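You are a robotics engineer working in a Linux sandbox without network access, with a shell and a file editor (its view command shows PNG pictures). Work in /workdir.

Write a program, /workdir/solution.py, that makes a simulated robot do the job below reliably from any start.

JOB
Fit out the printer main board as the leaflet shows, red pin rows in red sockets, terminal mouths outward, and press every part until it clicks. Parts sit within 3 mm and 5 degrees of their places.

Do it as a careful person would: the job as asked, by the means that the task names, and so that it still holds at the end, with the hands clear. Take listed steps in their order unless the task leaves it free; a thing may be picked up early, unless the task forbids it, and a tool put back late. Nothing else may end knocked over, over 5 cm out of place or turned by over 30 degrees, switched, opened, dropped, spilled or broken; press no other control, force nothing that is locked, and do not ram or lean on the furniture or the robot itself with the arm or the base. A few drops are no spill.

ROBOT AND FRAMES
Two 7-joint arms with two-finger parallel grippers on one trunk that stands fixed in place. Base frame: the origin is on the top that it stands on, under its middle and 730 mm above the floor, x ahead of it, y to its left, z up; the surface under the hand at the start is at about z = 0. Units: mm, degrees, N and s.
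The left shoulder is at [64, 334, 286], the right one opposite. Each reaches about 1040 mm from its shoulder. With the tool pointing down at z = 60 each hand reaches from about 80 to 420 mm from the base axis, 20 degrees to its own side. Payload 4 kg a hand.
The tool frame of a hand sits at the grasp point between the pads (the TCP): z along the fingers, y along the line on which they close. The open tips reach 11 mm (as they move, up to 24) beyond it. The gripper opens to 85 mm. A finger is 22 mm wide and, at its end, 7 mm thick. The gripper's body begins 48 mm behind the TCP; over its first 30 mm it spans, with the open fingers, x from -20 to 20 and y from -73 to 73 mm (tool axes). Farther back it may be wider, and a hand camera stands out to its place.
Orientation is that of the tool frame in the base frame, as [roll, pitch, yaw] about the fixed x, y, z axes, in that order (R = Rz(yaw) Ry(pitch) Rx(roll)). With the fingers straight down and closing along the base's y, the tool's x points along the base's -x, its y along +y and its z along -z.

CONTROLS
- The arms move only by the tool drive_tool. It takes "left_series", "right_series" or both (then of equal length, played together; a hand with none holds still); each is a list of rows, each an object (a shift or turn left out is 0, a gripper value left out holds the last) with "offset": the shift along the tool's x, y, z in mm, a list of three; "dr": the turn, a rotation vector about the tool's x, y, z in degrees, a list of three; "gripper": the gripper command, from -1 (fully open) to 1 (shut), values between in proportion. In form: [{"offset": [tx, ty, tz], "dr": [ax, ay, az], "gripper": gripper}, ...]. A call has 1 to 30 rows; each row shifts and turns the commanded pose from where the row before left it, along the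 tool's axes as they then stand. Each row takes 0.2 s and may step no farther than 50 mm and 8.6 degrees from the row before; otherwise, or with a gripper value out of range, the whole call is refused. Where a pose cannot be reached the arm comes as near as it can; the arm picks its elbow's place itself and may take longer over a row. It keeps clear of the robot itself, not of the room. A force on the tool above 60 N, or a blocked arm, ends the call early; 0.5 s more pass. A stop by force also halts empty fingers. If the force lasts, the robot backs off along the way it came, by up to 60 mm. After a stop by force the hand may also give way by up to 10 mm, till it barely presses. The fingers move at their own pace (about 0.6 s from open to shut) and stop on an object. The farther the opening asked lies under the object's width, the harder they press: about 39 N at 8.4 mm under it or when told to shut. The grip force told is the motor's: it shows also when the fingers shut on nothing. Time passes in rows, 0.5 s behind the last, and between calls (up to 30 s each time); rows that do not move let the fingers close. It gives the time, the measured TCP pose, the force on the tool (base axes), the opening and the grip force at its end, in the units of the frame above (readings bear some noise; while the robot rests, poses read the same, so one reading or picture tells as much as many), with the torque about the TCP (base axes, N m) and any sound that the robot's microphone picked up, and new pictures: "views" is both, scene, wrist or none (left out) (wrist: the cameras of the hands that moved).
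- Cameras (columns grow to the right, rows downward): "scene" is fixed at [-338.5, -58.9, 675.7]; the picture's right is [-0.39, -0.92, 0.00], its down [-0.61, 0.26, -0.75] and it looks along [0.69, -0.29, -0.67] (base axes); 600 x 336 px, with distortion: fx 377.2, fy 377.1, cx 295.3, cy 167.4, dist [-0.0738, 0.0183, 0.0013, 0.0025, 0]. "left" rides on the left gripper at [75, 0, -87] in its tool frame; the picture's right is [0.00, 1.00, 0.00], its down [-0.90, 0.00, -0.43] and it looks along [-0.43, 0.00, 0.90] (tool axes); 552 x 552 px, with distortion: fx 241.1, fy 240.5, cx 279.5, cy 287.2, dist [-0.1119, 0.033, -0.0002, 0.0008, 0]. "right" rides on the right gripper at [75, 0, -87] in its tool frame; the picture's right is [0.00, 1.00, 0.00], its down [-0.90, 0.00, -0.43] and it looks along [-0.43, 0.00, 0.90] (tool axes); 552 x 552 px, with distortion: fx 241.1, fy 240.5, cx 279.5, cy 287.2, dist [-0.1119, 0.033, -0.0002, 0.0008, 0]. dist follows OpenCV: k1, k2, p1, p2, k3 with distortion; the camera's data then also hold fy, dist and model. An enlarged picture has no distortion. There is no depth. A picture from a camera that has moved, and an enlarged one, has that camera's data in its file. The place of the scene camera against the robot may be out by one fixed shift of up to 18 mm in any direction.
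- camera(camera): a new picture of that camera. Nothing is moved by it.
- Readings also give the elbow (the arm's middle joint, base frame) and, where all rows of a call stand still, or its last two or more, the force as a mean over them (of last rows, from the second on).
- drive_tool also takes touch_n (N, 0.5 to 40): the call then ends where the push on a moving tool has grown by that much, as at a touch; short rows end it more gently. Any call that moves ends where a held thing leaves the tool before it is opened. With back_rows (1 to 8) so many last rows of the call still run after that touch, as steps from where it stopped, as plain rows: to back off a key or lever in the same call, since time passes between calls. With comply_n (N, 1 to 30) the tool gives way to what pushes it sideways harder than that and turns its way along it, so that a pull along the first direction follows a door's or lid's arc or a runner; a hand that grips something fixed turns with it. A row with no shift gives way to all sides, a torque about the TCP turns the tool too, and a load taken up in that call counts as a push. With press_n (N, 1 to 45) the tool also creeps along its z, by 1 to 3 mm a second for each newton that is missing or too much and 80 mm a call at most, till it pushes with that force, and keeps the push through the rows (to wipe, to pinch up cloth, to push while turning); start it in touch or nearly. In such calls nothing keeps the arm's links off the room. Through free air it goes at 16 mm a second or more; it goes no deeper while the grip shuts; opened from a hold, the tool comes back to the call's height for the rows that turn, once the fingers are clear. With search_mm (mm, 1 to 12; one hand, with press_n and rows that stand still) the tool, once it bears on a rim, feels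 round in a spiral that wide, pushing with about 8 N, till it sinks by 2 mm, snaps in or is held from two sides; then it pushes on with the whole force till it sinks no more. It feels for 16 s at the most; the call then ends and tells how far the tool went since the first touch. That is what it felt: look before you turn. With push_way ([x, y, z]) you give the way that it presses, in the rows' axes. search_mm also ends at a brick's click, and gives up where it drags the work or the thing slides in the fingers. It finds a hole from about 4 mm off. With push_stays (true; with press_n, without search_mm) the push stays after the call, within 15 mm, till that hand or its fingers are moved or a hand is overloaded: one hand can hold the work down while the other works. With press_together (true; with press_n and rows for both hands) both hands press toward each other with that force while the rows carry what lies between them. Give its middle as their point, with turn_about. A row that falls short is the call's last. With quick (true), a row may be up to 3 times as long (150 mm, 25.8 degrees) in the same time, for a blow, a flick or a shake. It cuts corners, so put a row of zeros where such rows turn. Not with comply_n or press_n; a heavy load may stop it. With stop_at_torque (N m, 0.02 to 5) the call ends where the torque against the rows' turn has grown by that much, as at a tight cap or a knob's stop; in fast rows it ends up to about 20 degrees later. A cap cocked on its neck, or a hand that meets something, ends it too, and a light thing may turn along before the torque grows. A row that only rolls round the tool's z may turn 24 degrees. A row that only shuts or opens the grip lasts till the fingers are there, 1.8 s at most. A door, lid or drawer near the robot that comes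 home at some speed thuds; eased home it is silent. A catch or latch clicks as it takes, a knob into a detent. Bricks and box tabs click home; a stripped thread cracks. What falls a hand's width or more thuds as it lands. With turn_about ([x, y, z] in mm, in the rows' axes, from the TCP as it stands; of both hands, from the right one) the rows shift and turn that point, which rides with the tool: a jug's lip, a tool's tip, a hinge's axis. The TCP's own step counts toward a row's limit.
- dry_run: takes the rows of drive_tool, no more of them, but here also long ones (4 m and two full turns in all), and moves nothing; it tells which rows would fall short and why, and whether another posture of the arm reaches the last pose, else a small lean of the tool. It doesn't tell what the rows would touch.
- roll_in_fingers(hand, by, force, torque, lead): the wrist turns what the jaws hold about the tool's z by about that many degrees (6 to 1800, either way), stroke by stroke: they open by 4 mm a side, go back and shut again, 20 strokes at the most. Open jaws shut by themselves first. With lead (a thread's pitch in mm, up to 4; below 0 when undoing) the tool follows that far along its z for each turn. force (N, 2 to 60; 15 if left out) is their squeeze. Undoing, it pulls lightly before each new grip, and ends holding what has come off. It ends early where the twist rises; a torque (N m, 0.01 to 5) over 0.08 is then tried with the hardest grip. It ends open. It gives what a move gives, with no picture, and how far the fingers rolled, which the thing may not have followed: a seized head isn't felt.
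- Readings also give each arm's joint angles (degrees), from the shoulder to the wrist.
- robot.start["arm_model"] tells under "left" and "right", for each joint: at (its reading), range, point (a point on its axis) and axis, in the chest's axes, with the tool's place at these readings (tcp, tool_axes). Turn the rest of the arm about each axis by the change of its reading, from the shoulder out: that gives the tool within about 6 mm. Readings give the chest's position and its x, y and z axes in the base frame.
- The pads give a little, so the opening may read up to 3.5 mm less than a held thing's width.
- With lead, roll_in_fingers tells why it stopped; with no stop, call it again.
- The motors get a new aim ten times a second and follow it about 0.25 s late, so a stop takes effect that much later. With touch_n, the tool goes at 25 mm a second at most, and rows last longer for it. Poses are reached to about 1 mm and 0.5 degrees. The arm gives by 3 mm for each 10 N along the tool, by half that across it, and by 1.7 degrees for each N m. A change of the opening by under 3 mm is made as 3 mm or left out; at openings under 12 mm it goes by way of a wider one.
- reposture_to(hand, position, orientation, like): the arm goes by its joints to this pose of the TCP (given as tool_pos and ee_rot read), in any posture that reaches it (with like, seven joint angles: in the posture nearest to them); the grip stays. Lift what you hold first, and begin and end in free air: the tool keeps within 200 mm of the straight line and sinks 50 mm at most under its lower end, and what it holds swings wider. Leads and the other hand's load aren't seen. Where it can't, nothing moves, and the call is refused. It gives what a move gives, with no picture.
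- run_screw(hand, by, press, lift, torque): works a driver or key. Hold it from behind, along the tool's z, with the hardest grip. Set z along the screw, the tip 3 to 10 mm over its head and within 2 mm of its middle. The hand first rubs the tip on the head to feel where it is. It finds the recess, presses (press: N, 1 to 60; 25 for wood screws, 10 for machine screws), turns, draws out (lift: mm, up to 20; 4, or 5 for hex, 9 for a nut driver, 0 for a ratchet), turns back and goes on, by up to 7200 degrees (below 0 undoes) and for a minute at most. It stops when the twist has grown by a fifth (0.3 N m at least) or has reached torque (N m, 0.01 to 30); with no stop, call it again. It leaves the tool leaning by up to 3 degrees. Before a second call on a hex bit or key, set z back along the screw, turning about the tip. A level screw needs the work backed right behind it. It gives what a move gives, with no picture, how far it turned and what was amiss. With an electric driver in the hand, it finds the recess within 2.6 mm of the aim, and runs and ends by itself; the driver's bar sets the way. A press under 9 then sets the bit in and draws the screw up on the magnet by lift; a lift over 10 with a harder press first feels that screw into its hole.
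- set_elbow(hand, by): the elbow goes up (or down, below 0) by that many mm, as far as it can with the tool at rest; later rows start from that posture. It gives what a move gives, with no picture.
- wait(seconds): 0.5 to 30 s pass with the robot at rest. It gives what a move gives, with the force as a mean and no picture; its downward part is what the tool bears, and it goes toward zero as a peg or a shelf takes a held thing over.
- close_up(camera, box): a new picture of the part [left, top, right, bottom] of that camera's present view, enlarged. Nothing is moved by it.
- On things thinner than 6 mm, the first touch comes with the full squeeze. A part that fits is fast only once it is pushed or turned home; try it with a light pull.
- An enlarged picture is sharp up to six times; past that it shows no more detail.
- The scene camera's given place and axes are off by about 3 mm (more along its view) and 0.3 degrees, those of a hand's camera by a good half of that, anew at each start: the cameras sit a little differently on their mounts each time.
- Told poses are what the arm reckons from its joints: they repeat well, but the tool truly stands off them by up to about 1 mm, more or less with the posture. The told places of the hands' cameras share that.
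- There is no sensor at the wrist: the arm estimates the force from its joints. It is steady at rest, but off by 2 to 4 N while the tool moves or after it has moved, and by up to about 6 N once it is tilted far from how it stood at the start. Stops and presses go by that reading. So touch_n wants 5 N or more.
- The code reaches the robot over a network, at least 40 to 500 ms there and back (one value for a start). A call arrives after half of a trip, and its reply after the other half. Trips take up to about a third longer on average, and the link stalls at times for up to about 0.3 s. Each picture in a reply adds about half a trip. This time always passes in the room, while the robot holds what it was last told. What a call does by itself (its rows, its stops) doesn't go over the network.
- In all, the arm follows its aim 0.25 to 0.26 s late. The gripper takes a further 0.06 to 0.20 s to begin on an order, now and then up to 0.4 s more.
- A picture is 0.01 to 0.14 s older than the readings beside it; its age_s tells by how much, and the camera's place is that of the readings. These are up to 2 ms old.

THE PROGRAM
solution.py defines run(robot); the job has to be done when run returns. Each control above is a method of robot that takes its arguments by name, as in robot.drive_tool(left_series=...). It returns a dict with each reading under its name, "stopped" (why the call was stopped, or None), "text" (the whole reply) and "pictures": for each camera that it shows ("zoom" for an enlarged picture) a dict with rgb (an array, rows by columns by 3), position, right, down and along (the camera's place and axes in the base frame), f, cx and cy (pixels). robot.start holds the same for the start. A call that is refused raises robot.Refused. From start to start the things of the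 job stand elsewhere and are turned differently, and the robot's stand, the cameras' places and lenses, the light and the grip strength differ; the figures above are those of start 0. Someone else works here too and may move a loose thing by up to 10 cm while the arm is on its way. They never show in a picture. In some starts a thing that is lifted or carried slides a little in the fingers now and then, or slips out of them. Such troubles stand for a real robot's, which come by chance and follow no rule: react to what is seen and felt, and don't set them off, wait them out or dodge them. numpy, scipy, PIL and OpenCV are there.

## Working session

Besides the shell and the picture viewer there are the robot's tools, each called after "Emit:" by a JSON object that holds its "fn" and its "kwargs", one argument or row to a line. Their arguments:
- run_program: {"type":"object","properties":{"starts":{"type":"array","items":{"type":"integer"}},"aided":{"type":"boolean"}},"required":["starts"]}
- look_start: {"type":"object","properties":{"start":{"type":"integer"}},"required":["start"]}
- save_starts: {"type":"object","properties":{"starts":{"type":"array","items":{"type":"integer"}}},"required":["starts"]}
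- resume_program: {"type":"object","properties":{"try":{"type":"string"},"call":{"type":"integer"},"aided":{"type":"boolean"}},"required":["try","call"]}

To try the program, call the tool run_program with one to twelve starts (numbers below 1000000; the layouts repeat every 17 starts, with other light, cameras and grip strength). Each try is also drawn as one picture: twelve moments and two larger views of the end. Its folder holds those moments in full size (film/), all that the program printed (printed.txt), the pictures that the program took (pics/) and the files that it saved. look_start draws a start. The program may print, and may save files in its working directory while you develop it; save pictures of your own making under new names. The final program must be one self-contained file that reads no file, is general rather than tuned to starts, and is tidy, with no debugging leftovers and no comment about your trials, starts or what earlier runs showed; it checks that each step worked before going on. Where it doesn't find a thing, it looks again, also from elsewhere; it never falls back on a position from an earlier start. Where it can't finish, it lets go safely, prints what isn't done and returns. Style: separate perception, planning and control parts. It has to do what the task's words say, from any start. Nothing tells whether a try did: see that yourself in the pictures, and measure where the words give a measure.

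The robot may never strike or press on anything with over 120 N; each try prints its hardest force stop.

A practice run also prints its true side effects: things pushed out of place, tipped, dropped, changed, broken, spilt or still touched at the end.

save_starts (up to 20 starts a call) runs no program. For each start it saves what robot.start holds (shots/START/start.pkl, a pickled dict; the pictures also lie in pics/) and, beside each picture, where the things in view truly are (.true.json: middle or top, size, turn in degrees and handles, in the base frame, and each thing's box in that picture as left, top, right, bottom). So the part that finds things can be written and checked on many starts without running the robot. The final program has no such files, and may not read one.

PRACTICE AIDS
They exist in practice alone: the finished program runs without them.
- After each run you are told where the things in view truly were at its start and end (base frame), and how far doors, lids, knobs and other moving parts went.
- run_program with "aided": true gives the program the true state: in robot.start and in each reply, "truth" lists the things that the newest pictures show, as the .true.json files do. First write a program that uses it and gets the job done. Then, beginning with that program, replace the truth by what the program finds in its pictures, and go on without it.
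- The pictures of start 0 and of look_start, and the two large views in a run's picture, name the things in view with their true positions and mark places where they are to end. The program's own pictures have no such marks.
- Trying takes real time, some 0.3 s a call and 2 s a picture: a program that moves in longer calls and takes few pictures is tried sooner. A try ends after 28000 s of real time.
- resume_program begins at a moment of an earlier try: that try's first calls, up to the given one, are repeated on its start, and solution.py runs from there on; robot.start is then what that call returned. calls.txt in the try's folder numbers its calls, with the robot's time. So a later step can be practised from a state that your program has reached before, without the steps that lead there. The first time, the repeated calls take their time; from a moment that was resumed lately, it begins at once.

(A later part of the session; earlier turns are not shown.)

```bash
cd /workdir; cat src/45_motion.py src/47_sight.py src/65_crew.py src/30_world.py
```

```text
# ======================================================================
# Planning: collision-free postures and paths
# ======================================================================

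TWISTS = np.radians(np.arange(-160, 161, 10.0))
TRAVEL_MARGIN = 8.0
# ways to try: their height, into how many pieces they are cut, and how many detours may be tried
LOW_WAYS = (0, 1, 0), (90, 4, 0), (120, 4, 0), (120, 8, 40), (180, 6, 60)
ALL_WAYS = LOW_WAYS + ((340, 4, 100), (500, 2, 150))


def joint_travel(qa, qb):
    """A cost for going from one posture to another."""
    change = np.abs(qa - qb)
    return change.max(axis=-1) / 3 + change[..., :6].sum(axis=-1) / 5


class Reach:
    """Which postures of one arm are free, and paths between them."""

    def __init__(self, kinematics):
        self.kin = kinematics
        x, y, z = kinematics.shoulder
        self.base = Boxes.column(x, y, 53, 0, z - 110) + Boxes.column(x, y, 66, z - 110, z + 55)
        self.random = np.random.default_rng(0)

    def links(self, q):
        """Balls along the upper arm and the forearm, their radii, and the tool poses."""
        elbow, wrist, T = self.kin.forward(q)
        up, fore = np.array([0.2, 0.4, 0.6, 0.8, 1.0]), np.array([0.25, 0.5, 0.75, 1.0])
        shoulder = self.kin.shoulder
        balls = np.concatenate([shoulder + up[:, None] * (elbow - shoulder)[:, None],
                                elbow[:, None] + fore[:, None] * (wrist - elbow)[:, None]], axis=1)
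        return balls, np.array([62, 58, 58, 62, 72, 60, 52, 50, 60.0]), T

    def limbs(self, q):
        """Boxes around the arm without its hand, at one posture."""
        (elbow,), (wrist,), _ = self.kin.forward(q)
        return sum((Boxes.column(0, 0, radius, -55, np.linalg.norm(b - a) + 70).at(frame(aligning(Z, b - a), a))
                    for a, b, radius in ((self.kin.shoulder, elbow, 56), (elbow, wrist, 75))), self.base)

    def body(self, q):
        """The whole arm at one posture, as an obstacle for the other one."""
        return self.limbs(q) + hand_boxes(FULL_OPENING).at(self.kin.forward(q)[2]).grown(20)

    def slack(self, q, obstacles):
        """How much more room than they need the links have from the obstacles, and the hand from its own arm."""
        balls, radii, T = self.links(q)
        room = obstacles.distances(balls).min(axis=1).reshape(len(q), -1) - radii
        own = self.base.distances(balls[:, 6:]).min(axis=1).reshape(len(q), -1) - radii[6:]
        hand = HAND_BALLS[:, :3] @ T[:, :3, :3].transpose(0, 2, 1) + T[:, None, :3, 3]
        fold = (np.linalg.norm(hand[:, :, None] - balls[:, None, :4], axis=3)
                - HAND_BALLS[:, 3, None] - radii[:4]).min(axis=(1, 2))
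        return np.minimum(np.minimum(room.min(axis=1), own.min(axis=1)) - TRAVEL_MARGIN, fold - 5)

    def strain(self, q):
        """How awkward postures are: near a stop or a stretched wrist, or with the elbow swung out."""
        elbow, wrist, _ = self.kin.forward(q)
        line = unit(wrist - self.kin.shoulder)
        out = elbow - self.kin.shoulder
        out = unit(out - line * np.sum(out * line, axis=1, keepdims=True))
        up = unit(Z - line * line[:, 2:])
        swing = np.degrees(np.arccos(np.clip(np.sum(out * up, axis=1), -1, 1)))
        d = np.degrees(np.abs(q))
        return ((swing / 35) ** 2 + (np.maximum(25 - self.kin.margin(q), 0) / 14) ** 2
                + (np.maximum(25 - d[:, 5], 0) / 9) ** 2 + (np.maximum(30 - d[:, 3], 0) / 10) ** 2
                + (np.maximum(d[:, 2] - 90, 0) / 70) ** 2)

    def solutions(self, T, twists):
        """For each of a stack of tool poses, some postures and their strains, which are endless if they are of no use."""
        q = self.kin.backward(T, twists)
        usable = (self.kin.margin(q) > 4) & (np.abs(q[..., 5]) > np.radians(10)) & (q[..., 3] > np.radians(16))
        strains = np.full(usable.shape, np.inf)
        strains[usable] = self.strain(q[usable])
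        return q, np.where(strains < 7, strains, np.inf)

    def least_strains(self, T):
        """Roughly, the least strain with which each of a stack of tool poses is reached."""
        return self.solutions(T, TWISTS[4:-4:3])[1].min(axis=1)

    def postures(self, T, obstacles, near=None):
        """Free postures for a tool pose and their costs, the best first."""
        q, cost = self.solutions(T, TWISTS)
        q, cost = q[np.isfinite(cost)], cost[np.isfinite(cost)]
        if len(q):
            free = self.slack(q, obstacles) > 0
            q, cost = q[free], cost[free]
        if near is not None:
            cost = cost + joint_travel(q, near)
        order = np.argsort(cost)
        return q[order], cost[order]

    def follow(self, q, T):
        """The posture that a short straight move from q to the pose T ends in, or None."""
        found = self.kin.backward(T, q[2] + np.radians([0, -4, 4, -8, 8]))[0]
        found = found[(self.kin.margin(found) > 3) & (found[:, 3] > np.radians(10))]
        if not len(found):
            return None
        best = found[np.argmin(np.abs(found - q).sum(axis=1))]
        return best if np.abs(best - q).max() < np.radians(45) else None

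    def swing_clear(self, qa, qb, obstacles, hand, ceiling):
        """Whether the arm may go from one posture to another straight by its joints, its tool under a ceiling."""
        count = int(np.degrees(np.abs(qb - qa).max()) / 2) + 2
        q = qa + np.linspace(0, 1, count)[1:, None] * (qb - qa)
        T = self.kin.forward(np.vstack([qa, q]))[2]
        p = T[:, :3, 3]
        chord = unit(p[-1] - p[0])
        along = np.clip((p - p[0]) @ chord, 0, np.linalg.norm(p[-1] - p[0]))
        if (np.linalg.norm(p - p[0] - along[:, None] * chord, axis=1).max() > 120 or p[:, 2].max() > ceiling
                or p[:, 2].min() < min(p[0, 2], p[-1, 2]) - 25 or T[:, 2, 2].max() > 0.1):
            return False
        solid = obstacles + self.base
        first = hand.at(T[0]).clearances(solid, TRAVEL_MARGIN + 1).min()
        needed = np.minimum(TRAVEL_MARGIN, first - 0.5 + np.linalg.norm(p[1:] - p[0], axis=1) * 0.1)
        least_slack = min(0, self.slack(qa[None], obstacles)[0] - 0.5)
        for some in (slice(None, None, 4), slice(None)):
            room = hand.at(T[1:][some]).clearances(solid, TRAVEL_MARGIN + 1).reshape(-1, len(hand)).min(axis=1)
            if (room < needed[some]).any() or self.slack(q[some], obstacles).min() < least_slack:
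                return False
        return True

    def carried(self, q, place):
        """The posture q with its tool brought to a place by the shoulder and the elbow alone."""
        steps = np.eye(7)[[0, 1, 3]] * 0.01
        for _ in range(6):
            p = self.kin.forward(np.vstack([q, q + steps]))[2][:, :3, 3]
            q = q + np.clip(np.linalg.lstsq((p[1:] - p[0]).T, place - p[0], rcond=0.02)[0], -30, 30) @ steps
            q = np.clip(q, self.kin.limits[:, 0] + 0.08, self.kin.limits[:, 1] - 0.08)
        return q

    def via(self, qa, qb, share, height, obstacles, stray=0.0):
        """A free posture a share of the way from qa to qb, with the tool at a height on the straight line, or None.

        It may stray from that at random.
        """
        q = qa + share * (qb - qa) + self.random.normal(0, 0.5 * stray, 7)
        Ta, Tb, T = self.kin.forward(np.array([qa, qb, q]))[2]
        line = Ta + share * (Tb - Ta)
        place = (*(line[:2, 3] + self.random.normal(0, 120 * stray, 2)), max(line[2, 3], height))
        axis = line[:3, 2] - self.random.uniform(0, 2 * stray) * Z
        found = np.vstack([self.carried(q, place), self.postures(frame(aligning(T[:3, 2], axis) @ T[:3, :3], place), obstacles)[0]])
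        slack = self.slack(found, obstacles)
        costs = joint_travel(found, q) + np.maximum(15 - slack, 0) / 25 + 0.25 * (np.arange(len(found)) == 0)
        costs[(slack < 0) | (np.abs(found[:, 5]) < np.radians(7))] = np.inf
        return found[costs.argmin()] if np.isfinite(costs.min()) else None

    def path(self, qa, qb, obstacles, hand, ways=ALL_WAYS):
        """Postures to pass on the way from qa to qb, as low as may be; None if there is no way."""
        def clear(a, b):
            return self.swing_clear(a, b, obstacles, hand, top + 50)

        ends = self.kin.forward(np.array([qa, qb]))[2][:, 2, 3]
        for height, pieces, tries in ways:
            top = max(height, *ends)
            vias = [self.via(qa, qb, share, height, obstacles) for share in np.linspace(0, 1, pieces + 1) if height]
            way = [qa, *(q for q in vias if q is not None), qb]
            if not all(map(clear, way, way[1:])):
                strays = (self.via(qa, qb, self.random.uniform(), self.random.uniform(max(height - 200, 90), top + 20),
                                   obstacles, self.random.uniform(0.1, 1)) for _ in range(tries))
                way = tries and way_through(qa, qb, itertools.chain(vias, strays), clear)
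            if way:
                return shortened(way, clear)
        return None


def way_through(qa, qb, postures, clear):
    """Grow a tree of clear moves from each end toward one posture after another, until the two meet."""
    trees = [[[qa]], [[qb]]]
    for goal in (q for q in postures if q is not None):
        arrived = []
        for tree, free in zip(trees, (clear, lambda a, b: clear(b, a))):
            nearest = sorted(tree, key=lambda branch: np.linalg.norm(branch[-1] - goal))[:3]
            branch = next((branch for branch in nearest if free(branch[-1], goal)), None)
            if branch:
                tree.append(branch + [goal])
                arrived.append(tree[-1])
        if len(arrived) == 2:
            return arrived[0] + arrived[1][-2::-1]
    return None


def shortened(way, clear):
    """A way without its first posture, and without those that can be passed by."""
    kept, i = [], 0
    while i < len(way) - 1:
        i = next((j for j in range(len(way) - 1, i + 1, -1) if clear(way[i], way[j])), i + 1)
        kept.append(way[i])
    return kept
# ======================================================================
# Planning: where to look from
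# ======================================================================

# the tool's lean, and the angle from the tool's axis at which the place is seen
STANCES = ((0, 0), (0, 15), (0, 30), (0, -14), (-15, 30), (20, -12), (-25, 20), (25, 25), (-35, 5), (40, 25))


def camera_toward(place, yaw, lean, angle, distance):
    """The tool pose whose camera sees a place from a distance."""
    R = pointing_down(yaw, lean)
    return frame(R, place - R @ (CAMERA_MOUNT[:3, 3] + distance * turn(Y, -angle) @ Z))


def in_sight(eye, place, spread, obstacles):
    """The share of a patch around a place that the obstacles leave visible."""
    across = aligning(Z, eye - place)[:, :2].T * spread
    targets = place + np.vstack([np.zeros(3), across, -across])
    sight = targets - eye
    return np.mean(obstacles.entries(eye, unit(sight)).min(axis=1) > np.linalg.norm(sight, axis=1) - spread - 4)


def viewpoints(reach, now, place, spread, distance, obstacles, unexplored, hand, earlier=(), slant=25):
    """Postures that look at a place with their costs, the best first; earlier views are to be complemented."""
    solid, found = obstacles + reach.base, []
    for (lean, angle), yaw in itertools.product(STANCES, range(15, 360, 30)):
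        for farther in (0, 50, 120):
            T = camera_toward(place, yaw, lean, angle, distance + farther)
            if hand.at(T).clearances(solid + unexplored, 15).min() > 12:
                break
        else:
            continue
        eye = apply(T, CAMERA_MOUNT[:3, 3])
        way = unit(eye - place)
        cost = farther / 40 + ((np.degrees(np.arccos(way[2])) - slant) / 20) ** 2
        cost += 12 * (1 - in_sight(eye, place, spread, solid))
        for view in earlier:
            parallax = np.degrees(np.arccos(np.clip(way @ unit(view.eye - place), -1, 1)))
            cost += (max(50 - parallax, 0) / 12) ** 2
        found.append((cost, T))
    options = []
    for cost, T in sorted(found, key=lambda option: option[0]):
        if options and cost > min(option[0] for option in options) + 1:
            break
        postures, costs = reach.postures(T, obstacles + unexplored, now)
        if len(postures):
            options.append((cost + costs[0], postures[0]))
    return sorted(options, key=lambda option: option[0])


# ======================================================================
# Control: the two arms together
# ======================================================================

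class Crew:
    """One arm works at a time, while the other one waits out of the way."""

    def __init__(self, robot, world):
        self.link, self.world = Link(robot), world
        self.arms = {name: Arm(self.link, name) for name in HANDS}
        self.parked = {name: arm.reach.postures(PARKED[name], world.room)[0][0] for name, arm in self.arms.items()}

    def other(self, arm):
        return self.arms[HANDS[1 - HANDS.index(arm.name)]]

    def obstacles(self, arm, *without):
        """What an arm has to keep clear of once the other one is parked."""
        other = self.other(arm)
        return self.world.obstacles(*without) + other.reach.body(other.posture if self.is_parked(other) else self.parked[other.name])

    def is_parked(self, arm):
        return np.abs(arm.posture - self.parked[arm.name]).max() < np.radians(8)

    def park(self, arm):
        if not self.is_parked(arm):
            self.move(arm, self.parked[arm.name])

    def rise(self, arm):
        """From its start, take a hand over the leaflet, away from the wall and up above the things on the bench."""
        x, y, z = arm.aim[:3, 3]
        share = 190 / max(BENCH[:3, 1] @ (x, y, 0), 190)
        for place in ((x, y, max(z, LEAFLET_CLEAR_AT)), (x * share, y * share, max(z, SURVEY_HEIGHT))):
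            if np.linalg.norm(place - arm.aim[:3, 3]) > 1:
                arm.slide(frame(arm.aim[:3, :3], place), 30)

    def move(self, arm, posture):
        other = self.other(arm)
        obstacles = self.world.obstacles(arm.held) + self.world.unexplored + other.reach.body(other.posture)
        way = arm.reach.path(arm.posture, posture, obstacles, arm.body())
        if way is None:
            ends = arm.posture, self.parked[arm.name], posture
            legs = [arm.reach.path(a, b, obstacles, arm.body()) for a, b in zip(ends, ends[1:])]
            if not all(legs):
                raise Setback(f"no free way for the {arm.name} arm")
            way = legs[0] + legs[1]
        for q in way:
            arm.swing(q)

    def travel(self, arm, posture):
        self.park(self.other(arm))
        self.move(arm, posture)

    def picture(self, arm, place, radius):
        """A picture of a place from where an arm stands."""
        view, other = arm.look(place, radius), self.other(arm)
        view.arms = view.fingers + (arm.reach.limbs(arm.posture) + other.reach.body(other.posture)).grown(10)
        return view

    def look(self, place, radius, distance, earlier=(), arms=None, slant=25):
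        """A picture of a place from a viewpoint that adds to the earlier ones."""
        options = []
        for arm in arms or self.arms.values():
            found = viewpoints(arm.reach, arm.posture, place, min(radius / 3, 12), distance,
                               self.obstacles(arm), self.world.unexplored, arm.body(), earlier, slant)
            options += [(cost + 2 * (not self.is_parked(self.other(arm))), arm, q) for cost, q in found[:3]]
        for _, arm, posture in sorted(options, key=lambda option: option[0]):
            try:
                self.travel(arm, posture)
            except Setback:
                continue
            return self.picture(arm, place, radius)
        raise Setback("no viewpoint on the place")


# ======================================================================
# Perception: what is known of the bench
# ======================================================================

LOOSE_THINGS_TOP = 36.0


class Thing:
    """A thing of a known kind at a known pose."""

    def __init__(self, kind, pose):
        self.kind, self.pose = kind, pose
        self.seat = None            # the seat that it has been put into

    @property
    def middle(self):
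        return apply(self.pose, self.kind.shape.middle)

    @property
    def solid(self):
        return self.kind.solid.at(self.pose)


class World:
    """The things found so far, and the room that is kept clear of for want of a closer look."""

    def __init__(self):
        self.room = cell_boxes() + Boxes.spanning([(-2000, 2000, -2000, 2000, -50, 0)])
        self.unexplored = Boxes.spanning([(-900, 900, -900, 900, 0, 100), (220, 900, -900, 900, 0, SURVEY_HEIGHT - 50)])
        self.leaflet = Boxes()
        self.things = []

    def all(self, kind):
        return [thing for thing in self.things if thing.kind is kind]

    def the(self, kind):
        return next(iter(self.all(kind)), None)

    def loose(self, *kinds):
        """The parts that are still to be fitted, or those of some kinds."""
        return [thing for thing in self.things if thing.kind in (kinds or KIT) and not thing.seat]

    @contextlib.contextmanager
    def supposing(self, part, pose):
        """For planning ahead: as if a part lay elsewhere."""
        real, part.pose = part.pose, pose
        yield
        part.pose = real

    def standing_in(self, seat, highest):
        """A loose part that is at its place in a seat and no higher above it than given, with its pose on the carrier."""
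        for part, place in itertools.product(self.loose(seat.kind), seat.poses):
            aside, height = misplacement(seat.kind, inverse(self.the(seat.carrier).pose @ place) @ part.pose)
            if aside < 2.5 and -2.5 < height < highest:
                return part, place
        return None

    def note_home(self, seat, part, place):
        part.pose, part.seat = self.the(seat.carrier).pose @ place, seat

    def missing(self):
        return {kind for kind in KIT if len(self.all(kind)) < KIT.count(kind)}

    def put(self, thing, pose):
        """Note where a thing is; what is seated on it goes along."""
        for rider in self.things:
            if rider.seat and rider.seat.carrier is thing.kind:
                self.put(rider, pose @ inverse(thing.pose) @ rider.pose)
        thing.pose = pose
        if thing not in self.things:
            self.things.append(thing)

    def solids(self, *without):
        return sum((thing.solid for thing in self.things if thing not in without), Boxes())

    def lookalikes(self, colours):
        """The known things, but of the large ones, on which a part may have fallen, only the pieces of some colours."""
        large = [thing for thing in self.things if thing.kind in (BOARD, BRIDGE)]
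        return sum((thing.kind.shape.boxes[np.isin(thing.kind.shape.colours, colours)].at(thing.pose) for thing in large),
                   self.solids(self.the(WORK_BOARD), *large))

    def margin(self, thing):
        """What is added to a thing for all that is not known exactly; none can be spared between the two fuses."""
        if thing.seat and thing.kind is RED_FUSE and self.loose(YELLOW_FUSE):
            return -SIDE_GAP - 0.5, -1.0, -1.5
        return (1.5, 1.5, 0) if thing.kind is WORK_BOARD else 0.8

    def obstacles(self, *without):
        return sum((thing.solid.grown(self.margin(thing)) for thing in self.things if thing not in without), self.room + self.leaflet)

    def level_under(self, points):
        """The height of the bench, or of the work board on it, under each point."""
        local = apply(inverse(self.the(WORK_BOARD).pose), points)
        return WORK_BOARD_SIZE[2] * np.all(np.abs(local[..., :2]) < np.array(WORK_BOARD_SIZE[:2]) / 2, axis=-1)

    def fallen(self, kind, T):
        """The pose in which a part comes to lie that is let go of at the pose T."""
        flat = laid_flat(kind, T)
        corners = kind.shape.boxes.at(flat).corners()
        return moved(flat, (self.level_under(corners.mean(axis=0)) - corners[:, 2].min()) * Z)

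    def settled(self, kind, T):
        """A seen pose, laid exactly on one of the kind's sides and on a level of the bench if it nearly is."""
        flat = laid_flat(kind, T)
        if np.radians(angle_between(flat, T)) * kind.shape.radius > 1.6:
            return T
        lowest = kind.shape.boxes.at(flat).corners()[:, 2].min()
        level = min((0, WORK_BOARD_SIZE[2]), key=lambda z: abs(z - lowest))
        return moved(flat, (level - lowest) * Z) if abs(level - lowest) < 3 else flat

    def settle(self):
        for part in self.loose():
            part.pose = self.settled(part.kind, part.pose)


def misplacement(kind, T):
    """For a part at the pose T in its seat's frame: how far its lower corners are beside their places, and its height."""
    corners = np.array(list(itertools.product((-1, 1), (-1, 1), [0]))) * kind.shape.high
    return np.linalg.norm((apply(T, corners) - corners)[:, :2], axis=1).max(), T[2, 3]


def laid_flat(kind, T):
    """A pose, tipped about the thing's middle onto the nearest of its sides."""
    middle = apply(T, kind.shape.middle)
    up = max((T[:3, :3] @ rest for rest in kind.rests), key=lambda way: way[2])
    return shift(*middle) @ frame(aligning(up, Z)) @ shift(*-middle) @ T
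```

```bash
cd /workdir; cat src/60_arm.py; cat dev/go.py dev/tr.py dev/kp.py
```

```text
# ======================================================================
# Control: one arm
# ======================================================================

GUARD = 9.0             # newtons that end a move which should touch nothing
TOUCH = 6.0             # newtons that tell a touch


class Setback(Exception):
    """A step did not go as planned; some things may have gone astray in it."""

    def __init__(self, message, *astray):
        super().__init__(message)
        self.astray = astray


class Arm:
    """Moves one hand and keeps track of what it was told."""

    def __init__(self, link, name):
        self.link, self.name = link, name
        start = link.robot.start
        self.reach = Reach(Kinematics(start["arm_model"][name], np.array(start["chest position"])))
        self.lens = start["pictures"][name]
        self.mount_error = np.eye(4)
        self.offsets = [np.zeros(3)]            # of the tool as its pictures tell it, from the tool as it reads
        self.aim = self.pose
        self.stop = None                        # the stop at which the hand is down among things
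        self.held = None                        # the part in the fingers
        self.grasp = self.hold = None           # its pose in the tool frame: as it was taken, and as it was last seen

    def body(self):
        """The hand with what it holds, in the tool frame."""
        boxes = hand_boxes(self.opening)
        return boxes + self.held.kind.solid.at(self.hold) if self.held else boxes

    def read(self, key):
        return self.link.readings[f"{self.name}_{key}"]

    @property
    def pose(self):
        R = Rotation.from_euler("xyz", self.read("ee_rot"), degrees=True).as_matrix()
        return frame(R, self.read("tool_pos") + self.offset)

    @property
    def offset(self):
        return np.mean(self.offsets[-8:], axis=0)

    @property
    def posture(self):
        return np.radians(self.read("joint angles"))

    @property
    def opening(self):
        return float(self.read("finger_gap"))

    @property
    def has_hold(self):
        """Whether something keeps the fingers apart, once they have been shut."""
        return self.opening > 1.5

    @property
    def force(self):
        return np.array(self.read("contact_force"), float)

    def drive(self, rows, **options):
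        return self.link.call("drive_tool", **{f"{self.name}_series": rows}, **options)["stopped"]

    def slide(self, T, step=20.0, **options):
        """Take the tool straight to a pose; gives the reason if it was stopped on the way."""
        count = int(np.ceil(max(distance_between(self.aim, T) / step, angle_between(self.aim, T) / 6, 1)))
        poses = [blend(self.aim, T, i / count) for i in range(count + 1)]
        changes = [inverse(a) @ b for a, b in zip(poses, poses[1:])]
        rows = [{"offset": D[:3, 3].tolist(), "dr": Rotation.from_matrix(D[:3, :3]).as_rotvec(degrees=True).tolist()}
                for D in changes]
        for first in range(0, count, 30):
            stopped = self.drive(rows[first:first + 30], **options)
            if stopped:
                line = (T - self.aim)[:3, 3]
                on_line = blend(self.aim, T, np.clip((self.pose - self.aim)[:3, 3] @ line / max(line @ line, 1), 0, 1))
                self.aim = on_line if "touch_n" in options and distance_between(on_line, self.pose) < 3 else self.pose
                return stopped
        self.aim = T
        return None

    def approach(self, stop, tool, short=0.0):
        """From a stop's posture, go down to a tool pose near the stop's own, or short of it; tells whether all was free."""
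        self.stop = stop
        heights = (stop.height, short) if short < stop.height else (short,)
        return not any(self.slide(moved(tool, height * stop.way), 4, touch_n=GUARD) for height in heights)

    def withdraw(self):
        """If the hand is down at a stop, take it straight back up; tells whether it got there in one go."""
        stop, self.stop = self.stop, None
        if stop is None:
            return True
        above = moved(self.aim, max(stop.height + (stop.tool - self.aim)[:3, 3] @ stop.way, 0) * stop.way)
        if self.slide(above, 8):
            self.slide(above, 8)
            return False
        return True

    def push(self, way, limit, room):
        """Push along a way until something snaps in or slips, the force reaches a limit or the room is used up.

        The arm bends aside under load, which the aim makes up for. It eases off in the end.
        """
        start, calm, snaps, opening = self.pose, self.force, self.link.snaps, self.opening
        across = np.eye(3) - np.outer(way, way)
        for _ in range(20):
            force, gone = -self.force @ way, (self.pose - start)[:3, 3]
            slipped = np.linalg.norm(across @ gone) > 3 or abs(self.opening - opening) > 1.5
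            if self.link.snaps > snaps or slipped or force > limit or gone @ way > room:
                break
            if self.slide(moved(self.aim, np.clip((limit + 3 - force) / 3, 1.5, 5) * way + 0.25 * across @ (self.force - calm)), 2):
                break
        self.slide(frame(self.aim[:3, :3], self.pose[:3, 3]), 3)

    def swing(self, q, halvings=3):
        """Go to a posture by the joints; where the robot refuses that in one go, by halves."""
        T = self.reach.kin.forward(q)[2][0]
        orientation = Rotation.from_matrix(T[:3, :3]).as_euler("xyz", degrees=True)
        try:
            reply = self.link.call("reposture_to", hand=self.name, position=(T[:3, 3] - self.offset).tolist(),
                                   orientation=orientation.tolist(), like=np.degrees(q).tolist())
        except self.link.robot.Refused:
            reply = None
        if reply is None and halvings:
            for goal in ((self.posture + q) / 2, q):
                self.swing(goal, halvings - 1)
            return
        stopped = reply["stopped"] if reply else self.slide(T)
        self.aim = T
        if stopped or distance_between(self.pose, T) > 5:
            self.aim = self.pose
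            raise Setback(f"a move of the {self.name} arm ended early: {(stopped or 'it fell short').split(';')[0]}")

    def set_opening(self, opening):
        self.drive([{"gripper": float(np.clip(1 - 2 * opening / FULL_OPENING, -1, 1))}])

    def look(self, point, radius):
        """An enlarged picture of what lies within a radius of a point."""
        lens = self.lens
        p = apply(inverse(self.pose @ CAMERA_MOUNT @ self.mount_error), point)
        if p[2] < 20:
            raise Setback("the place is behind the camera")
        span = p[:2] / p[2] + np.array([[-1, -1], [1, 1], [-1, 1], [1, -1]]) * radius / p[2]
        r2 = np.minimum(np.sum(span ** 2, axis=1, keepdims=True), 2.5)
        pixels = span * (1 + lens["dist"][0] * r2 + lens["dist"][1] * r2 ** 2) * lens["f"] + (lens["cx"], lens["cy"])
        size = lens["rgb"].shape[0]
        half = np.clip(np.ptp(pixels, axis=0).max() / 2, size / 12, size / 2)
        middle = np.clip((pixels.min(axis=0) + pixels.max(axis=0)) / 2, half, size - half)
        box = np.round(np.concatenate([middle - half, middle + half])).astype(int).tolist()
        picture = self.link.call("close_up", camera=self.name, box=box)["pictures"]["zoom"]
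        view = View(picture["rgb"], picture["f"], picture["cx"], picture["cy"],
                    camera_pose(picture), self.mount_error, self.opening)
        before = self.offset
        self.offsets.append(view.tool[:3, 3] - self.read("tool_pos"))
        self.aim = moved(self.aim, self.offset - before)
        return view


class Link:
    """The connection to the robot, with its newest readings and a count of the snaps that it has heard."""

    def __init__(self, robot):
        self.robot = robot
        self.readings = dict(robot.start)
        self.snaps = 0

    def call(self, control, **arguments):
        reply = getattr(self.robot, control)(**arguments)
        self.readings.update(reply)
        heard = " ".join(line for line in reply["text"].splitlines() if line.startswith("heard"))
        self.snaps += heard.count("snap") + heard.count("click")
        return reply


"""dev runner: the real program with logging"""
import sys; sys.path.insert(0,'/workdir/dev')
from log import *
from t_plan import desc
import copy,traceback
def which(robot):
    for n in range(17):
        s=pickle.load(open(f'/workdir/shots/{n}/start.pkl','rb'))
        if np.allclose(s['left_tool_pos'],robot.start['left_tool_pos'],atol=0.3) and np.allclose(s['right_tool_pos'],robot.start['right_tool_pos'],atol=0.3): return n
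def slim(v):
    v=copy.copy(v); v.__dict__.pop('smooth',None); v.rgb=cv2.imencode('.jpg',v.rgb,[1,97])[1]; return v
def go(robot,plans={},go_on=True,limit=5400):
    f=Fitter(robot); s=which(robot); c=f.crew; steps=STEPS
    if s in plans:
        w,c=restore(robot,s); f.world,f.crew=w,c; f.scout,f.handler=Scout(c),Handler(c); steps=[STEPS[i] for i in plans[s]]
        f.survey=lambda:[c.rise(a) for a in c.arms.values()]
    tr=Trace(c); tr.limit=limit; tap=Tap(c.link); keep=open('keep.pkl','wb')
    def dump(*x): pickle.dump((tr.n,)+x,keep); keep.flush()
    track0,rec0,mis0,next0,fill0,init0=lib.track,lib.recognise,lib.misplacement,Planner.next_transfer,f.fill,Setback.__init__
    def track(kind,T,view,axes,sway,others,steps=None):
        r=track0(kind,T,view,axes,sway,others,steps); dump('track',kind.name,T,slim(view),axes,sway,others,r.pose,r.match,r.support)
        tr.say('track',kind.name,'m %.2f s %.2f'%(r.match,r.support),'' if r.as_expected else 'FAIL','step',pose6(inverse(T)@r.pose),tap.err(kind,r.pose)+' pre '+tap.err(kind,T)[4:]); return r
    def rec(kind,views,place,others=Boxes()):
        r=rec0(kind,views,place,others); dump('rec',kind.name,place,[slim(v) for v in views],others,r.pose,r.match,r.support)
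        tr.say('rec',kind.name,len(views),bench(place),'m %.2f s %.2f'%(r.match,r.support),r.clear,tap.err(kind,r.pose)); return r
    def mis(kind,T):
        r=mis0(kind,T)
        if r[0]<15 and abs(r[1])<30: tr.say('rel',pose6(T),'aside %.2f'%r[0])
        return r
    def nxt(p):
        t0=time.process_time(); t=next0(p); tr.say('PLAN',p.seat.kind.name,t and t.part.kind.name,t and desc(t),t and bench(t.part.middle),'%.0fs'%(time.process_time()-t0))
        dump('plan',STEPS.index(p.seat),[(x.kind.name,x.pose,x.seat and STEPS.index(x.seat)) for x in f.world.things],f.world.leaflet); return t
    def init(e,m,*a): init0(e,m,*a); tr.say('SETBACK',m)
    lib.track,lib.recognise,lib.misplacement,Planner.next_transfer,Setback.__init__=track,rec,mis,nxt,init
    try:
        if f.survey():
            for seat in steps:
                if seat.carrier is BRIDGE and not f.is_filled(STEPS[-2]): break
                f.fill(seat); tr.say('SEAT',seat.kind.name,f.is_filled(seat))
                if not f.is_filled(seat) and not go_on: break
    except Exception: tr.say(traceback.format_exc()); print(traceback.format_exc()[-600:])
    finally: f.finish()
    print('layout',s,'calls',tr.n,'t %.0f cpu %.0f real %.0f'%(c.link.readings['t'],time.process_time(),time.time()-tr.t0))
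"""compact trace: tr.py run start [from to] [-a]"""
import sys,re,glob
a=[x for x in sys.argv[1:] if not x.startswith('-')]; f=glob.glob(f'/workdir/runs/*{a[0]}_start{a[1]}/trace.txt')[-1]
lo,hi=(int(a[2]),int(a[3])) if len(a)>2 else (0,99999); n=0; full='-a' in sys.argv; brief='-b' in sys.argv
for l in open(f):
    m=re.match(r'(\d+) t',l)
    if m: n=int(m[1])
    if not lo<=n<=hi or 'times; it has' in l or l.startswith("    {'stopped in"): continue
    l=re.sub(r' +',' ',l.rstrip()).replace('[ ','[').replace(' ]',']')
    if m:
        if not full or 'close_up' in l: continue
        l=re.sub(r' r\d+ ',' ',l).replace('drive_too ','').replace('g[] ','').replace("{'touch_n': ",'T').replace('.0}','').replace('reposture','rp')
        l=re.sub(r'stopped in row (\d+) \(\w+ hand\): the force on the tool changed.*',r'TOUCH@\1',l)
    else:
        if brief and not re.search('PLAN|SETBACK|SEAT|FAIL|heard|Error',l): continue
        l=('%d'%n)+l.replace('# ','').replace('track ','').replace('stepper ','').replace('main ','').replace(', ',' ').replace('step ','')
    print(l[:200])
from st import *
def keep(run,s):
    f=open(glob.glob(f'/workdir/runs/*{run}_start{s}/keep.pkl')[-1],'rb'); out=[]
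    def fat(v): v.rgb=cv2.imdecode(v.rgb,1); return v
    while True:
        try: x=list(pickle.load(f))
        except (EOFError,pickle.UnpicklingError): return out
        if x[1]=='track': fat(x[4])
        if x[1]=='rec': [fat(v) for v in x[4]]
        out.append(x)
def planworld(x):
    w=World(); w.leaflet=x[4]; w.unexplored=Boxes.spanning([(-900,900,-900,900,0,36)])
    for n,T,seat in [y for y in x[3] if y[0] in KINDS]:
        t=Thing(KINDS[n],T); t.seat=None if seat is None else STEPS[seat]; w.things.append(t)
    return w,STEPS[x[2]]
def tile(ims,cols,size=500):
    ims=[cv2.resize(i,(size,size),interpolation=cv2.INTER_AREA) for i in ims]; ims+=[np.zeros_like(ims[0])]*(-len(ims)%cols)
    cv2.imwrite('/workdir/dev/o.png',np.vstack([np.hstack(ims[i:i+cols]) for i in range(0,len(ims),cols)]))
def crop(im,v,p,r,zoom=2):
    c=v.project(p)*zoom; h=int(r*v.scale(p)*zoom); return cv2.getRectSubPix(im,(2*h,2*h),(float(c[0]),float(c[1])))
if __name__=='__main__':
    # kp.py run start n[:kindprefix] ... 
    K=keep(sys.argv[1],sys.argv[2]); ims=[]
    for a in sys.argv[3:]:
        n,_,k=a.partition(':'); raw=k.endswith('!'); k=k.rstrip('!')
        for x in K:
            if x[0]!=int(n) or x[1]=='plan' or not x[2].startswith(k): continue
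            kind=KINDS[x[2]]; pose=x[-3]
            for v in [x[4]] if x[1]=='track' else x[4]:
                im=show(kind.shape,moved(pose,9999*Z*raw),v,3); im=crop(im,v,apply(pose,kind.shape.middle),min(kind.shape.radius*1.2+8,60),3)
                im=cv2.resize(im,(500,500),interpolation=cv2.INTER_AREA); cv2.putText(im,'%s %s'%(n,x[2]),(4,16),0,0.55,(255,255,0),2); ims.append(im)
            break
    tile(ims,3 if len(ims)!=4 else 2)
```

```bash
cd /workdir; sed -n 252,278p src/55_plan.py; cat src/27_find.py
```

```text
        def by_family(which, costs):
            costs = costs + grips.crowding(which, part.pose, self.obstacles(part), True, -part.pose[:3, :3] @ grips.holds[which[0], 2, :3])
            for arm in self.arms:
                yield costs.min() + 2, by_arm(arm, grips[which[costs.argmin()]], costs.min())

        def by_arm(arm, grip, cost):
            pick = self.pick_stop(arm, part, grip)
            if pick:
                goals, costs = self.spread_out(part, part.pose[:3, :3])
                lowest = (grip.hand(False).at(grip.tool).corners() @ part.pose[2, :3]).min() + goals[:, 2, 3]
                goals[:, 2, 3] += np.maximum(WORK_BOARD_SIZE[2] + 2 - lowest, 0)
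                costs = cost + costs + self.awkwardness([arm], part, grip, goals, False)
                costs[np.linalg.norm(goals[:, :3, 3] - part.pose[:3, 3], axis=1) < 70] = np.inf
                for i in np.argsort(costs)[:12]:
                    yield costs[i] + pick.cost, by_goal(arm, grip, pick, goals[i], costs[i])

        def by_goal(arm, grip, pick, goal, cost):
            put = self.put_stop(arm, part.kind, grip, goal, part, near=pick.posture)
            if put:
                transfer = Transfer(arm, part, grip, pick, put, goal, cost - put.cost)
                yield transfer.cost, self.carried(transfer)

        for least, which, costs in self.families(part, grips, grips.every, extra) if grips else ():
            yield least + 2, by_family(which, costs)

    def dragged(self, part, extra):


class Sighting:
    """A thing of a kind at a fitted pose, judged by its colours and its edges."""

    def __init__(self, kind, fit, evidence, blockers=Boxes()):
        self.kind, self.pose, self.support = kind, fit.pose, fit.support
        scores, shares = np.array([e.verdict(fit.pose, blockers) for e in evidence]).T
        self.score = scores.sum()
        self.match = float(np.mean(shares[np.isfinite(shares)])) if np.isfinite(shares).any() else 0.0
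        self.merit = max(self.score, 1) * fit.support ** 1.5
        self.clear = True           # whether it stands out from its twins

    @property
    def credible(self):
        return self.match > 0.6 and self.support > 0.38

    @property
    def sure(self):
        return self.match > 0.65 and self.support > 0.56

    @property
    def as_expected(self):
        """Less proof is needed for a thing that is where it should be."""
        return self.support > 0.18 and self.match > 0.2 and self.match + self.support > 0.68


def recognise(kind, views, place, others=Boxes()):
    """The best sighting of a kind of thing near a place; other things are neither it nor see-through."""
    shape = kind.shape
    evidence = [Evidence(view, shape, place, others.grown(0.5)) for view in views]
    reaches = (min(shape.radius / 5, 5), min(shape.radius / 7, 3), 1.5, 1, 0.6, 0.4)

    def sighted(T):
        return Sighting(kind, Fit(shape, T, views, reaches, others), evidence)

    def best_of(poses, *earlier):
        return max([*map(sighted, poses), *earlier], key=lambda sighting: sighting.merit)

    best = best_of(rough_poses(kind, evidence, place))
    if best.match > 0.55 and not best.sure:
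        best = best_of(resting_poses(kind, evidence, place), best)
    for degrees in (25, 15):
        if best.match > 0.55 and best.support > 0.25 and not best.sure:
            middle = apply(best.pose, shape.middle)
            best = best_of([nudged(best.pose, np.append(np.zeros(3), np.radians(degrees) * axis), middle)
                            for axis in spread_directions(10)], best)
    for twin in kind.twins:
        pair = sorted([best, sighted(best.pose @ twin)], key=lambda sighting: -sighting.merit)
        if np.allclose(twin[:3, 2], Z):
            pair.sort(key=lambda sighting: -sighting.score)
            pair[0].clear = pair[0].score - pair[1].score > 20
        best = pair[0]
    return best


def track(kind, T, view, axes, sway, others, steps=None):
    """A thing as one view shows it near the pose T, from which it may have slid and turned in a plane.

    The plane's normal is the last of the axes. The sway is how far the thing is commonly off along each of them, by
    how many degrees it tips out of the plane, and by how many it turns in it. The more it is to have moved, the
    more proof that takes. A thing that cannot slide about is looked for only at some steps along the axes.
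    """
    shape, middle = kind.shape, apply(T, kind.shape.middle)
    evidence = Evidence(view, shape, middle)

    def sighted(start, millimetres, degrees):
        both = np.kron(np.eye(2), axes)
        prior = T, both @ weight_of(millimetres, (sway[3], sway[3], degrees)) @ both.T
        return Sighting(kind, Fit(shape, start, [view], (2.2, 1.3, 0.7, 0.4), others, prior), [evidence], others)

    def searched(degrees, spins):
        slides = np.array(list(itertools.product(*[np.linspace(-1, 1, 13)] * 2, spins)))
        R = Rotation.from_rotvec(np.outer(slides[:, 2] * min(9 / shape.radius, 0.6), axes[:, 2])).as_matrix()
        places = middle + 9 * slides[:, :2] @ axes[:, :2].T
        scores = scored([evidence], [evidence.blurred(0.9)], R @ T[:3, :3], places)
        i = np.argmax(scores - 0.1 * np.abs(scores.max()) * np.sum(slides ** 2, axis=1))
        return sighted(frame(R[i]) @ moved(T, places[i] @ R[i] - middle), (4, 4, sway[2]), degrees)

    if steps is not None:
        return max((sighted(moved(T, axes @ step), sway[:3], sway[4]) for step in steps),
                   key=lambda sighting: sighting.support * sighting.match)
    near = sighted(T, sway[:3], sway[4])
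    still = np.linalg.norm(apply(near.pose, shape.middle) - middle) < 1.2
    if still and near.sure:
        return near
    doubt = 1.5 if still else 1.0
    options = [(near, 1), (searched(sway[4], [0]), doubt), (searched(20, np.linspace(-1, 1, 11)), 1.4 * doubt)]
    return max((option for option in options if option[0] is near or option[0].credible),
               key=lambda option: option[0].merit / option[1])[0]


def find_shifted(kind, T, views, riders):
    """A large flat thing, with some boxes that ride on it, which has slid and turned a little from the pose T."""
    shape, grid = kind.shape, np.array(list(itertools.product(np.linspace(-1, 1, 13), repeat=3)))
    evidence = [Evidence(view, shape, apply(T, shape.middle)) for view in views]
    for reach, degrees in ((36, 24), (7, 5)):
        R, places = turns(2, np.radians(degrees * grid[:, 2])) @ T[:3, :3], apply(T, shape.middle) + reach * grid * (1, 1, 0)
        i = np.argmax(scored(evidence, [e.blurred(reach / 7) for e in evidence], R, places))
        T = frame(R[i], places[i] - R[i] @ shape.middle)
    return Sighting(kind, Fit(shape, T, views, (3, 2, 1, 0.6, 0.4), riders.at(T)), evidence, riders.at(T))


def lined_up(shape, T, view, reach, others=Boxes()):
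    """The pose T, shifted across a view to where the shape's colours fit best."""
    middle = apply(T, shape.middle)
    evidence = Evidence(view, shape, middle, others)
    steps = np.linspace(-reach, reach, 21)
    shifts = np.array(list(itertools.product(steps, steps))) @ aligning(Z, middle - view.eye)[:, :2].T
    scores = evidence.scores(evidence.blurred(reach / 8), np.tile(T[:3, :3], (len(shifts), 1, 1)), middle + shifts)
    return moved(T, shifts[np.argmax(scores)])


def calibrate(views, T):
    """From views of the main board by one hand, that camera's mount error and the board's pose."""
    shape, error = BOARD.shape, np.eye(4)
    for reach in (8, 3):
        fits = [Fit(shape, lined_up(shape, T, view, reach), [view], (3, 2, 1, 0.6, 0.4),
                    prior=(T, weight_of(5, (1, 1, 2)))) for view in views]
        error = mount_error(shape, views, fits)
        for view in views:
            view.correct(error)
        joint = Fit(shape, T, views, (3, 1.5, 0.8, 0.4))
        T = joint.pose
    return error, joint


# ======================================================================
# Perception: the bench as a whole
# ======================================================================

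def find_work_board(views):
    """The pose whose outline follows the work board's wooden rim best, and the share of it that does."""
    length, width, height = WORK_BOARD_SIZE
    u, v = np.meshgrid(np.arange(-80, 800.0), np.arange(-300, 330.0))
    total, count = np.zeros(u.shape, np.float32), np.zeros(u.shape, np.float32)
    for view in views:
        red, green, blue = np.moveaxis(view.smooth, -1, 0)
        warmth = (red - blue) / (red + green + blue + 0.1)
        warmth = np.maximum(warmth, np.median(warmth[green > 0.5]) - 0.01)
        rim = np.minimum(cv2.morphologyEx(warmth, cv2.MORPH_TOPHAT, np.ones((11, 11))) / 0.04, 1)
        values, shown = view.sample(rim, on_bench(u, v, height - 1))
        shown &= ~view.sample(view.covered(view.arms), on_bench(u, v, height))[0]
        total, count = total + values * shown, count + shown
    rim = total / np.maximum(count, 1)
    along, across = np.linspace(-0.5, 0.5, 60) * length, np.linspace(-0.5, 0.5, 40) * width
    outline = np.array([(x, side * width / 2) for x in along for side in (-1, 1)]
                       + [(side * length / 2, y) for y in across for side in (-1, 1)])
    best = np.array([350, 10, 0.0])
    for blur, reach, degrees in ((2.5, np.arange(-120, 121, 4), np.arange(-20, 20.1, 1)),
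                                 (1.2, np.arange(-5, 5.1, 0.5), np.arange(-1, 1.01, 0.1))):
        picture, found = cv2.GaussianBlur(rim, (0, 0), blur), []
        middles = best[:2] + np.array(list(itertools.product(reach, reach)))
        for yaw in best[2] + degrees:
            cells = middles[:, None] + outline @ turn(Z, yaw)[:2, :2].T - (u[0, 0], v[0, 0])
            votes = cv2.remap(picture, cells.astype(np.float32), None, cv2.INTER_LINEAR).mean(axis=1)
            found.append((votes.max(), *middles[votes.argmax()], yaw))
        share, *best = max(found)
        best = np.array(best)
    return BENCH @ frame(turn(Z, best[2]), (*best[:2], 0)), share


def find_leaflet(views):
    """The middle of the leaflet's foot as a pose, and how well two views agree on it.

    They agree on the sheet's sloping plane, and its two lowest drawings lie evenly about its middle.
    """
    width, height = LEAFLET_SIZE
    slope = turn(X, -LEAFLET_LEAN) @ Z

    def details(blur):
        found = []
        for view in views:
            grey, known = view.smooth.mean(axis=2), ~view.covered(view.arms.grown(3))
            detail = cv2.GaussianBlur(grey, (0, 0), blur) - cv2.GaussianBlur(grey, (0, 0), 3 * blur)
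            found.append(np.tanh(detail / 0.03) * known)
        return found

    def agreement(pictures, T, xs, step):
        points = apply(T, xs[:, None, None] * X + np.arange(15, height, step)[:, None] * slope)
        return np.prod([np.multiply(*view.sample(picture, points)) for view, picture in zip(views, pictures)], axis=0)

    best = (150.0, 0.0)
    for blur, step, shifts, degrees in ((4, 12, np.arange(-130, 151, 6), np.arange(-36, 37, 2)),
                                        (1.5, 6, np.arange(-8, 8.1, 1), np.arange(-2, 2.1, 0.25))):
        pictures, xs = details(blur), np.arange(-260, 261, step)
        best = max(itertools.product(best[0] + shifts, best[1] + degrees),
                   key=lambda at: agreement(pictures, BENCH @ frame(turn(Z, at[1]), (380, at[0], 0)), xs, step).sum())
    T, xs = BENCH @ frame(turn(Z, best[1]), (380, best[0], 0)), np.arange(-450, 451, 2)
    foot_row = agreement(pictures, T, xs, 2)[:, :36].mean(axis=1)
    drawings = np.exp(-((np.abs(xs) - width / 4) / 50) ** 4)
    fits = np.convolve(foot_row, drawings / drawings.sum(), "same")
    return T @ shift(xs[fits.argmax()]), fits.max()


def along_foot(T, views):
    """The leaflet's pose T, moved onto the line where its white margin meets the bench."""
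    whiteness = [np.where(view.covered(view.arms.grown(3)), np.nan, view.smooth.min(axis=2)) for view in views]
    line = np.linspace(-0.48, 0.48, 100)[:, None] * LEAFLET_SIZE[0] * X + Z

    def contrast(pose):
        steps = []
        for view, picture in zip(views, whiteness):
            (before, behind), shown = view.sample(picture, apply(pose, line + [[-1.5 * Y], [1.5 * Y]]))
            steps.append((behind - before)[shown.all(axis=0)])
        return np.nansum(np.clip(np.concatenate(steps), 0, 0.3))

    return max((T @ frame(turn(Z, degrees), back * Y) for degrees in np.arange(-6, 6.1, 0.3) for back in range(-8, 17)), key=contrast)


def leaflet_boxes(T):
    width, height = LEAFLET_SIZE
    sheet = Boxes.spanning([(-width / 2 - 8, width / 2 + 8, -2.5, 40, -2, height + 5)])
    return (sheet.at(frame(turn(X, -LEAFLET_LEAN))) + Boxes.spanning([(-width / 2 - 12, width / 2 + 12, 130, 200, 0, 220)])).at(T)


class Lead:
    """A patch of colour that no known thing accounts for."""

    def __init__(self, colour, place, area, purity):
        self.colour, self.place, self.area = colour, place, area
        self.strength = area * purity


LEAST_AREA = {NAVY: 25, RED: 14, YELLOW: 40, LIME: 50, ORANGE: 50, BLACK: 450}


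def find_leads(view, known, colour):
    """The patches of a colour in a view that lie on the bench and outside the known boxes."""
    like, chroma, leads = likeness(view.smooth, colour), np.ptp(view.smooth, axis=2), []
    if colour == NAVY:
        like = np.maximum(like, likeness(view.smooth, BLUE))
    mask = ((like > 0.6) & ~view.covered(view.arms + known)).astype(np.uint8)
    if colour in (BLACK, LIME):
        mask = cv2.morphologyEx(mask, cv2.MORPH_OPEN, np.ones((5, 5)))
    count, labels, sizes, centres = cv2.connectedComponentsWithStats(mask)
    purity = np.maximum(0.12 - chroma, 0) if colour == BLACK else chroma
    purities = np.bincount(labels.ravel(), purity.ravel() ** 2, count) / np.maximum(sizes[:, cv2.CC_STAT_AREA], 1)
    for pixels, centre, purity in zip(sizes[1:, cv2.CC_STAT_AREA], centres[1:], purities[1:]):
        place = view.on_level(centre, 16)
        area = pixels / view.scale(place) ** 2
        u, v, _ = apply(inverse(BENCH), place)
        if area > LEAST_AREA[colour] and -150 < u < 780 and -330 < v < WALL_CLEAR_TO:
            leads.append(Lead(colour, place, area, purity))
    return leads


def densest_place(red):
    """The middle of the densest group of red patches, which the main board's sockets make."""
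    if not red:
        return None
    places, areas = np.array([lead.place for lead in red]), np.array([lead.area for lead in red])
    near = np.linalg.norm(places[:, None] - places, axis=2) < 65
    group = near[np.argmax(near @ areas)]
    return np.average(places[group], axis=0, weights=areas[group])
```

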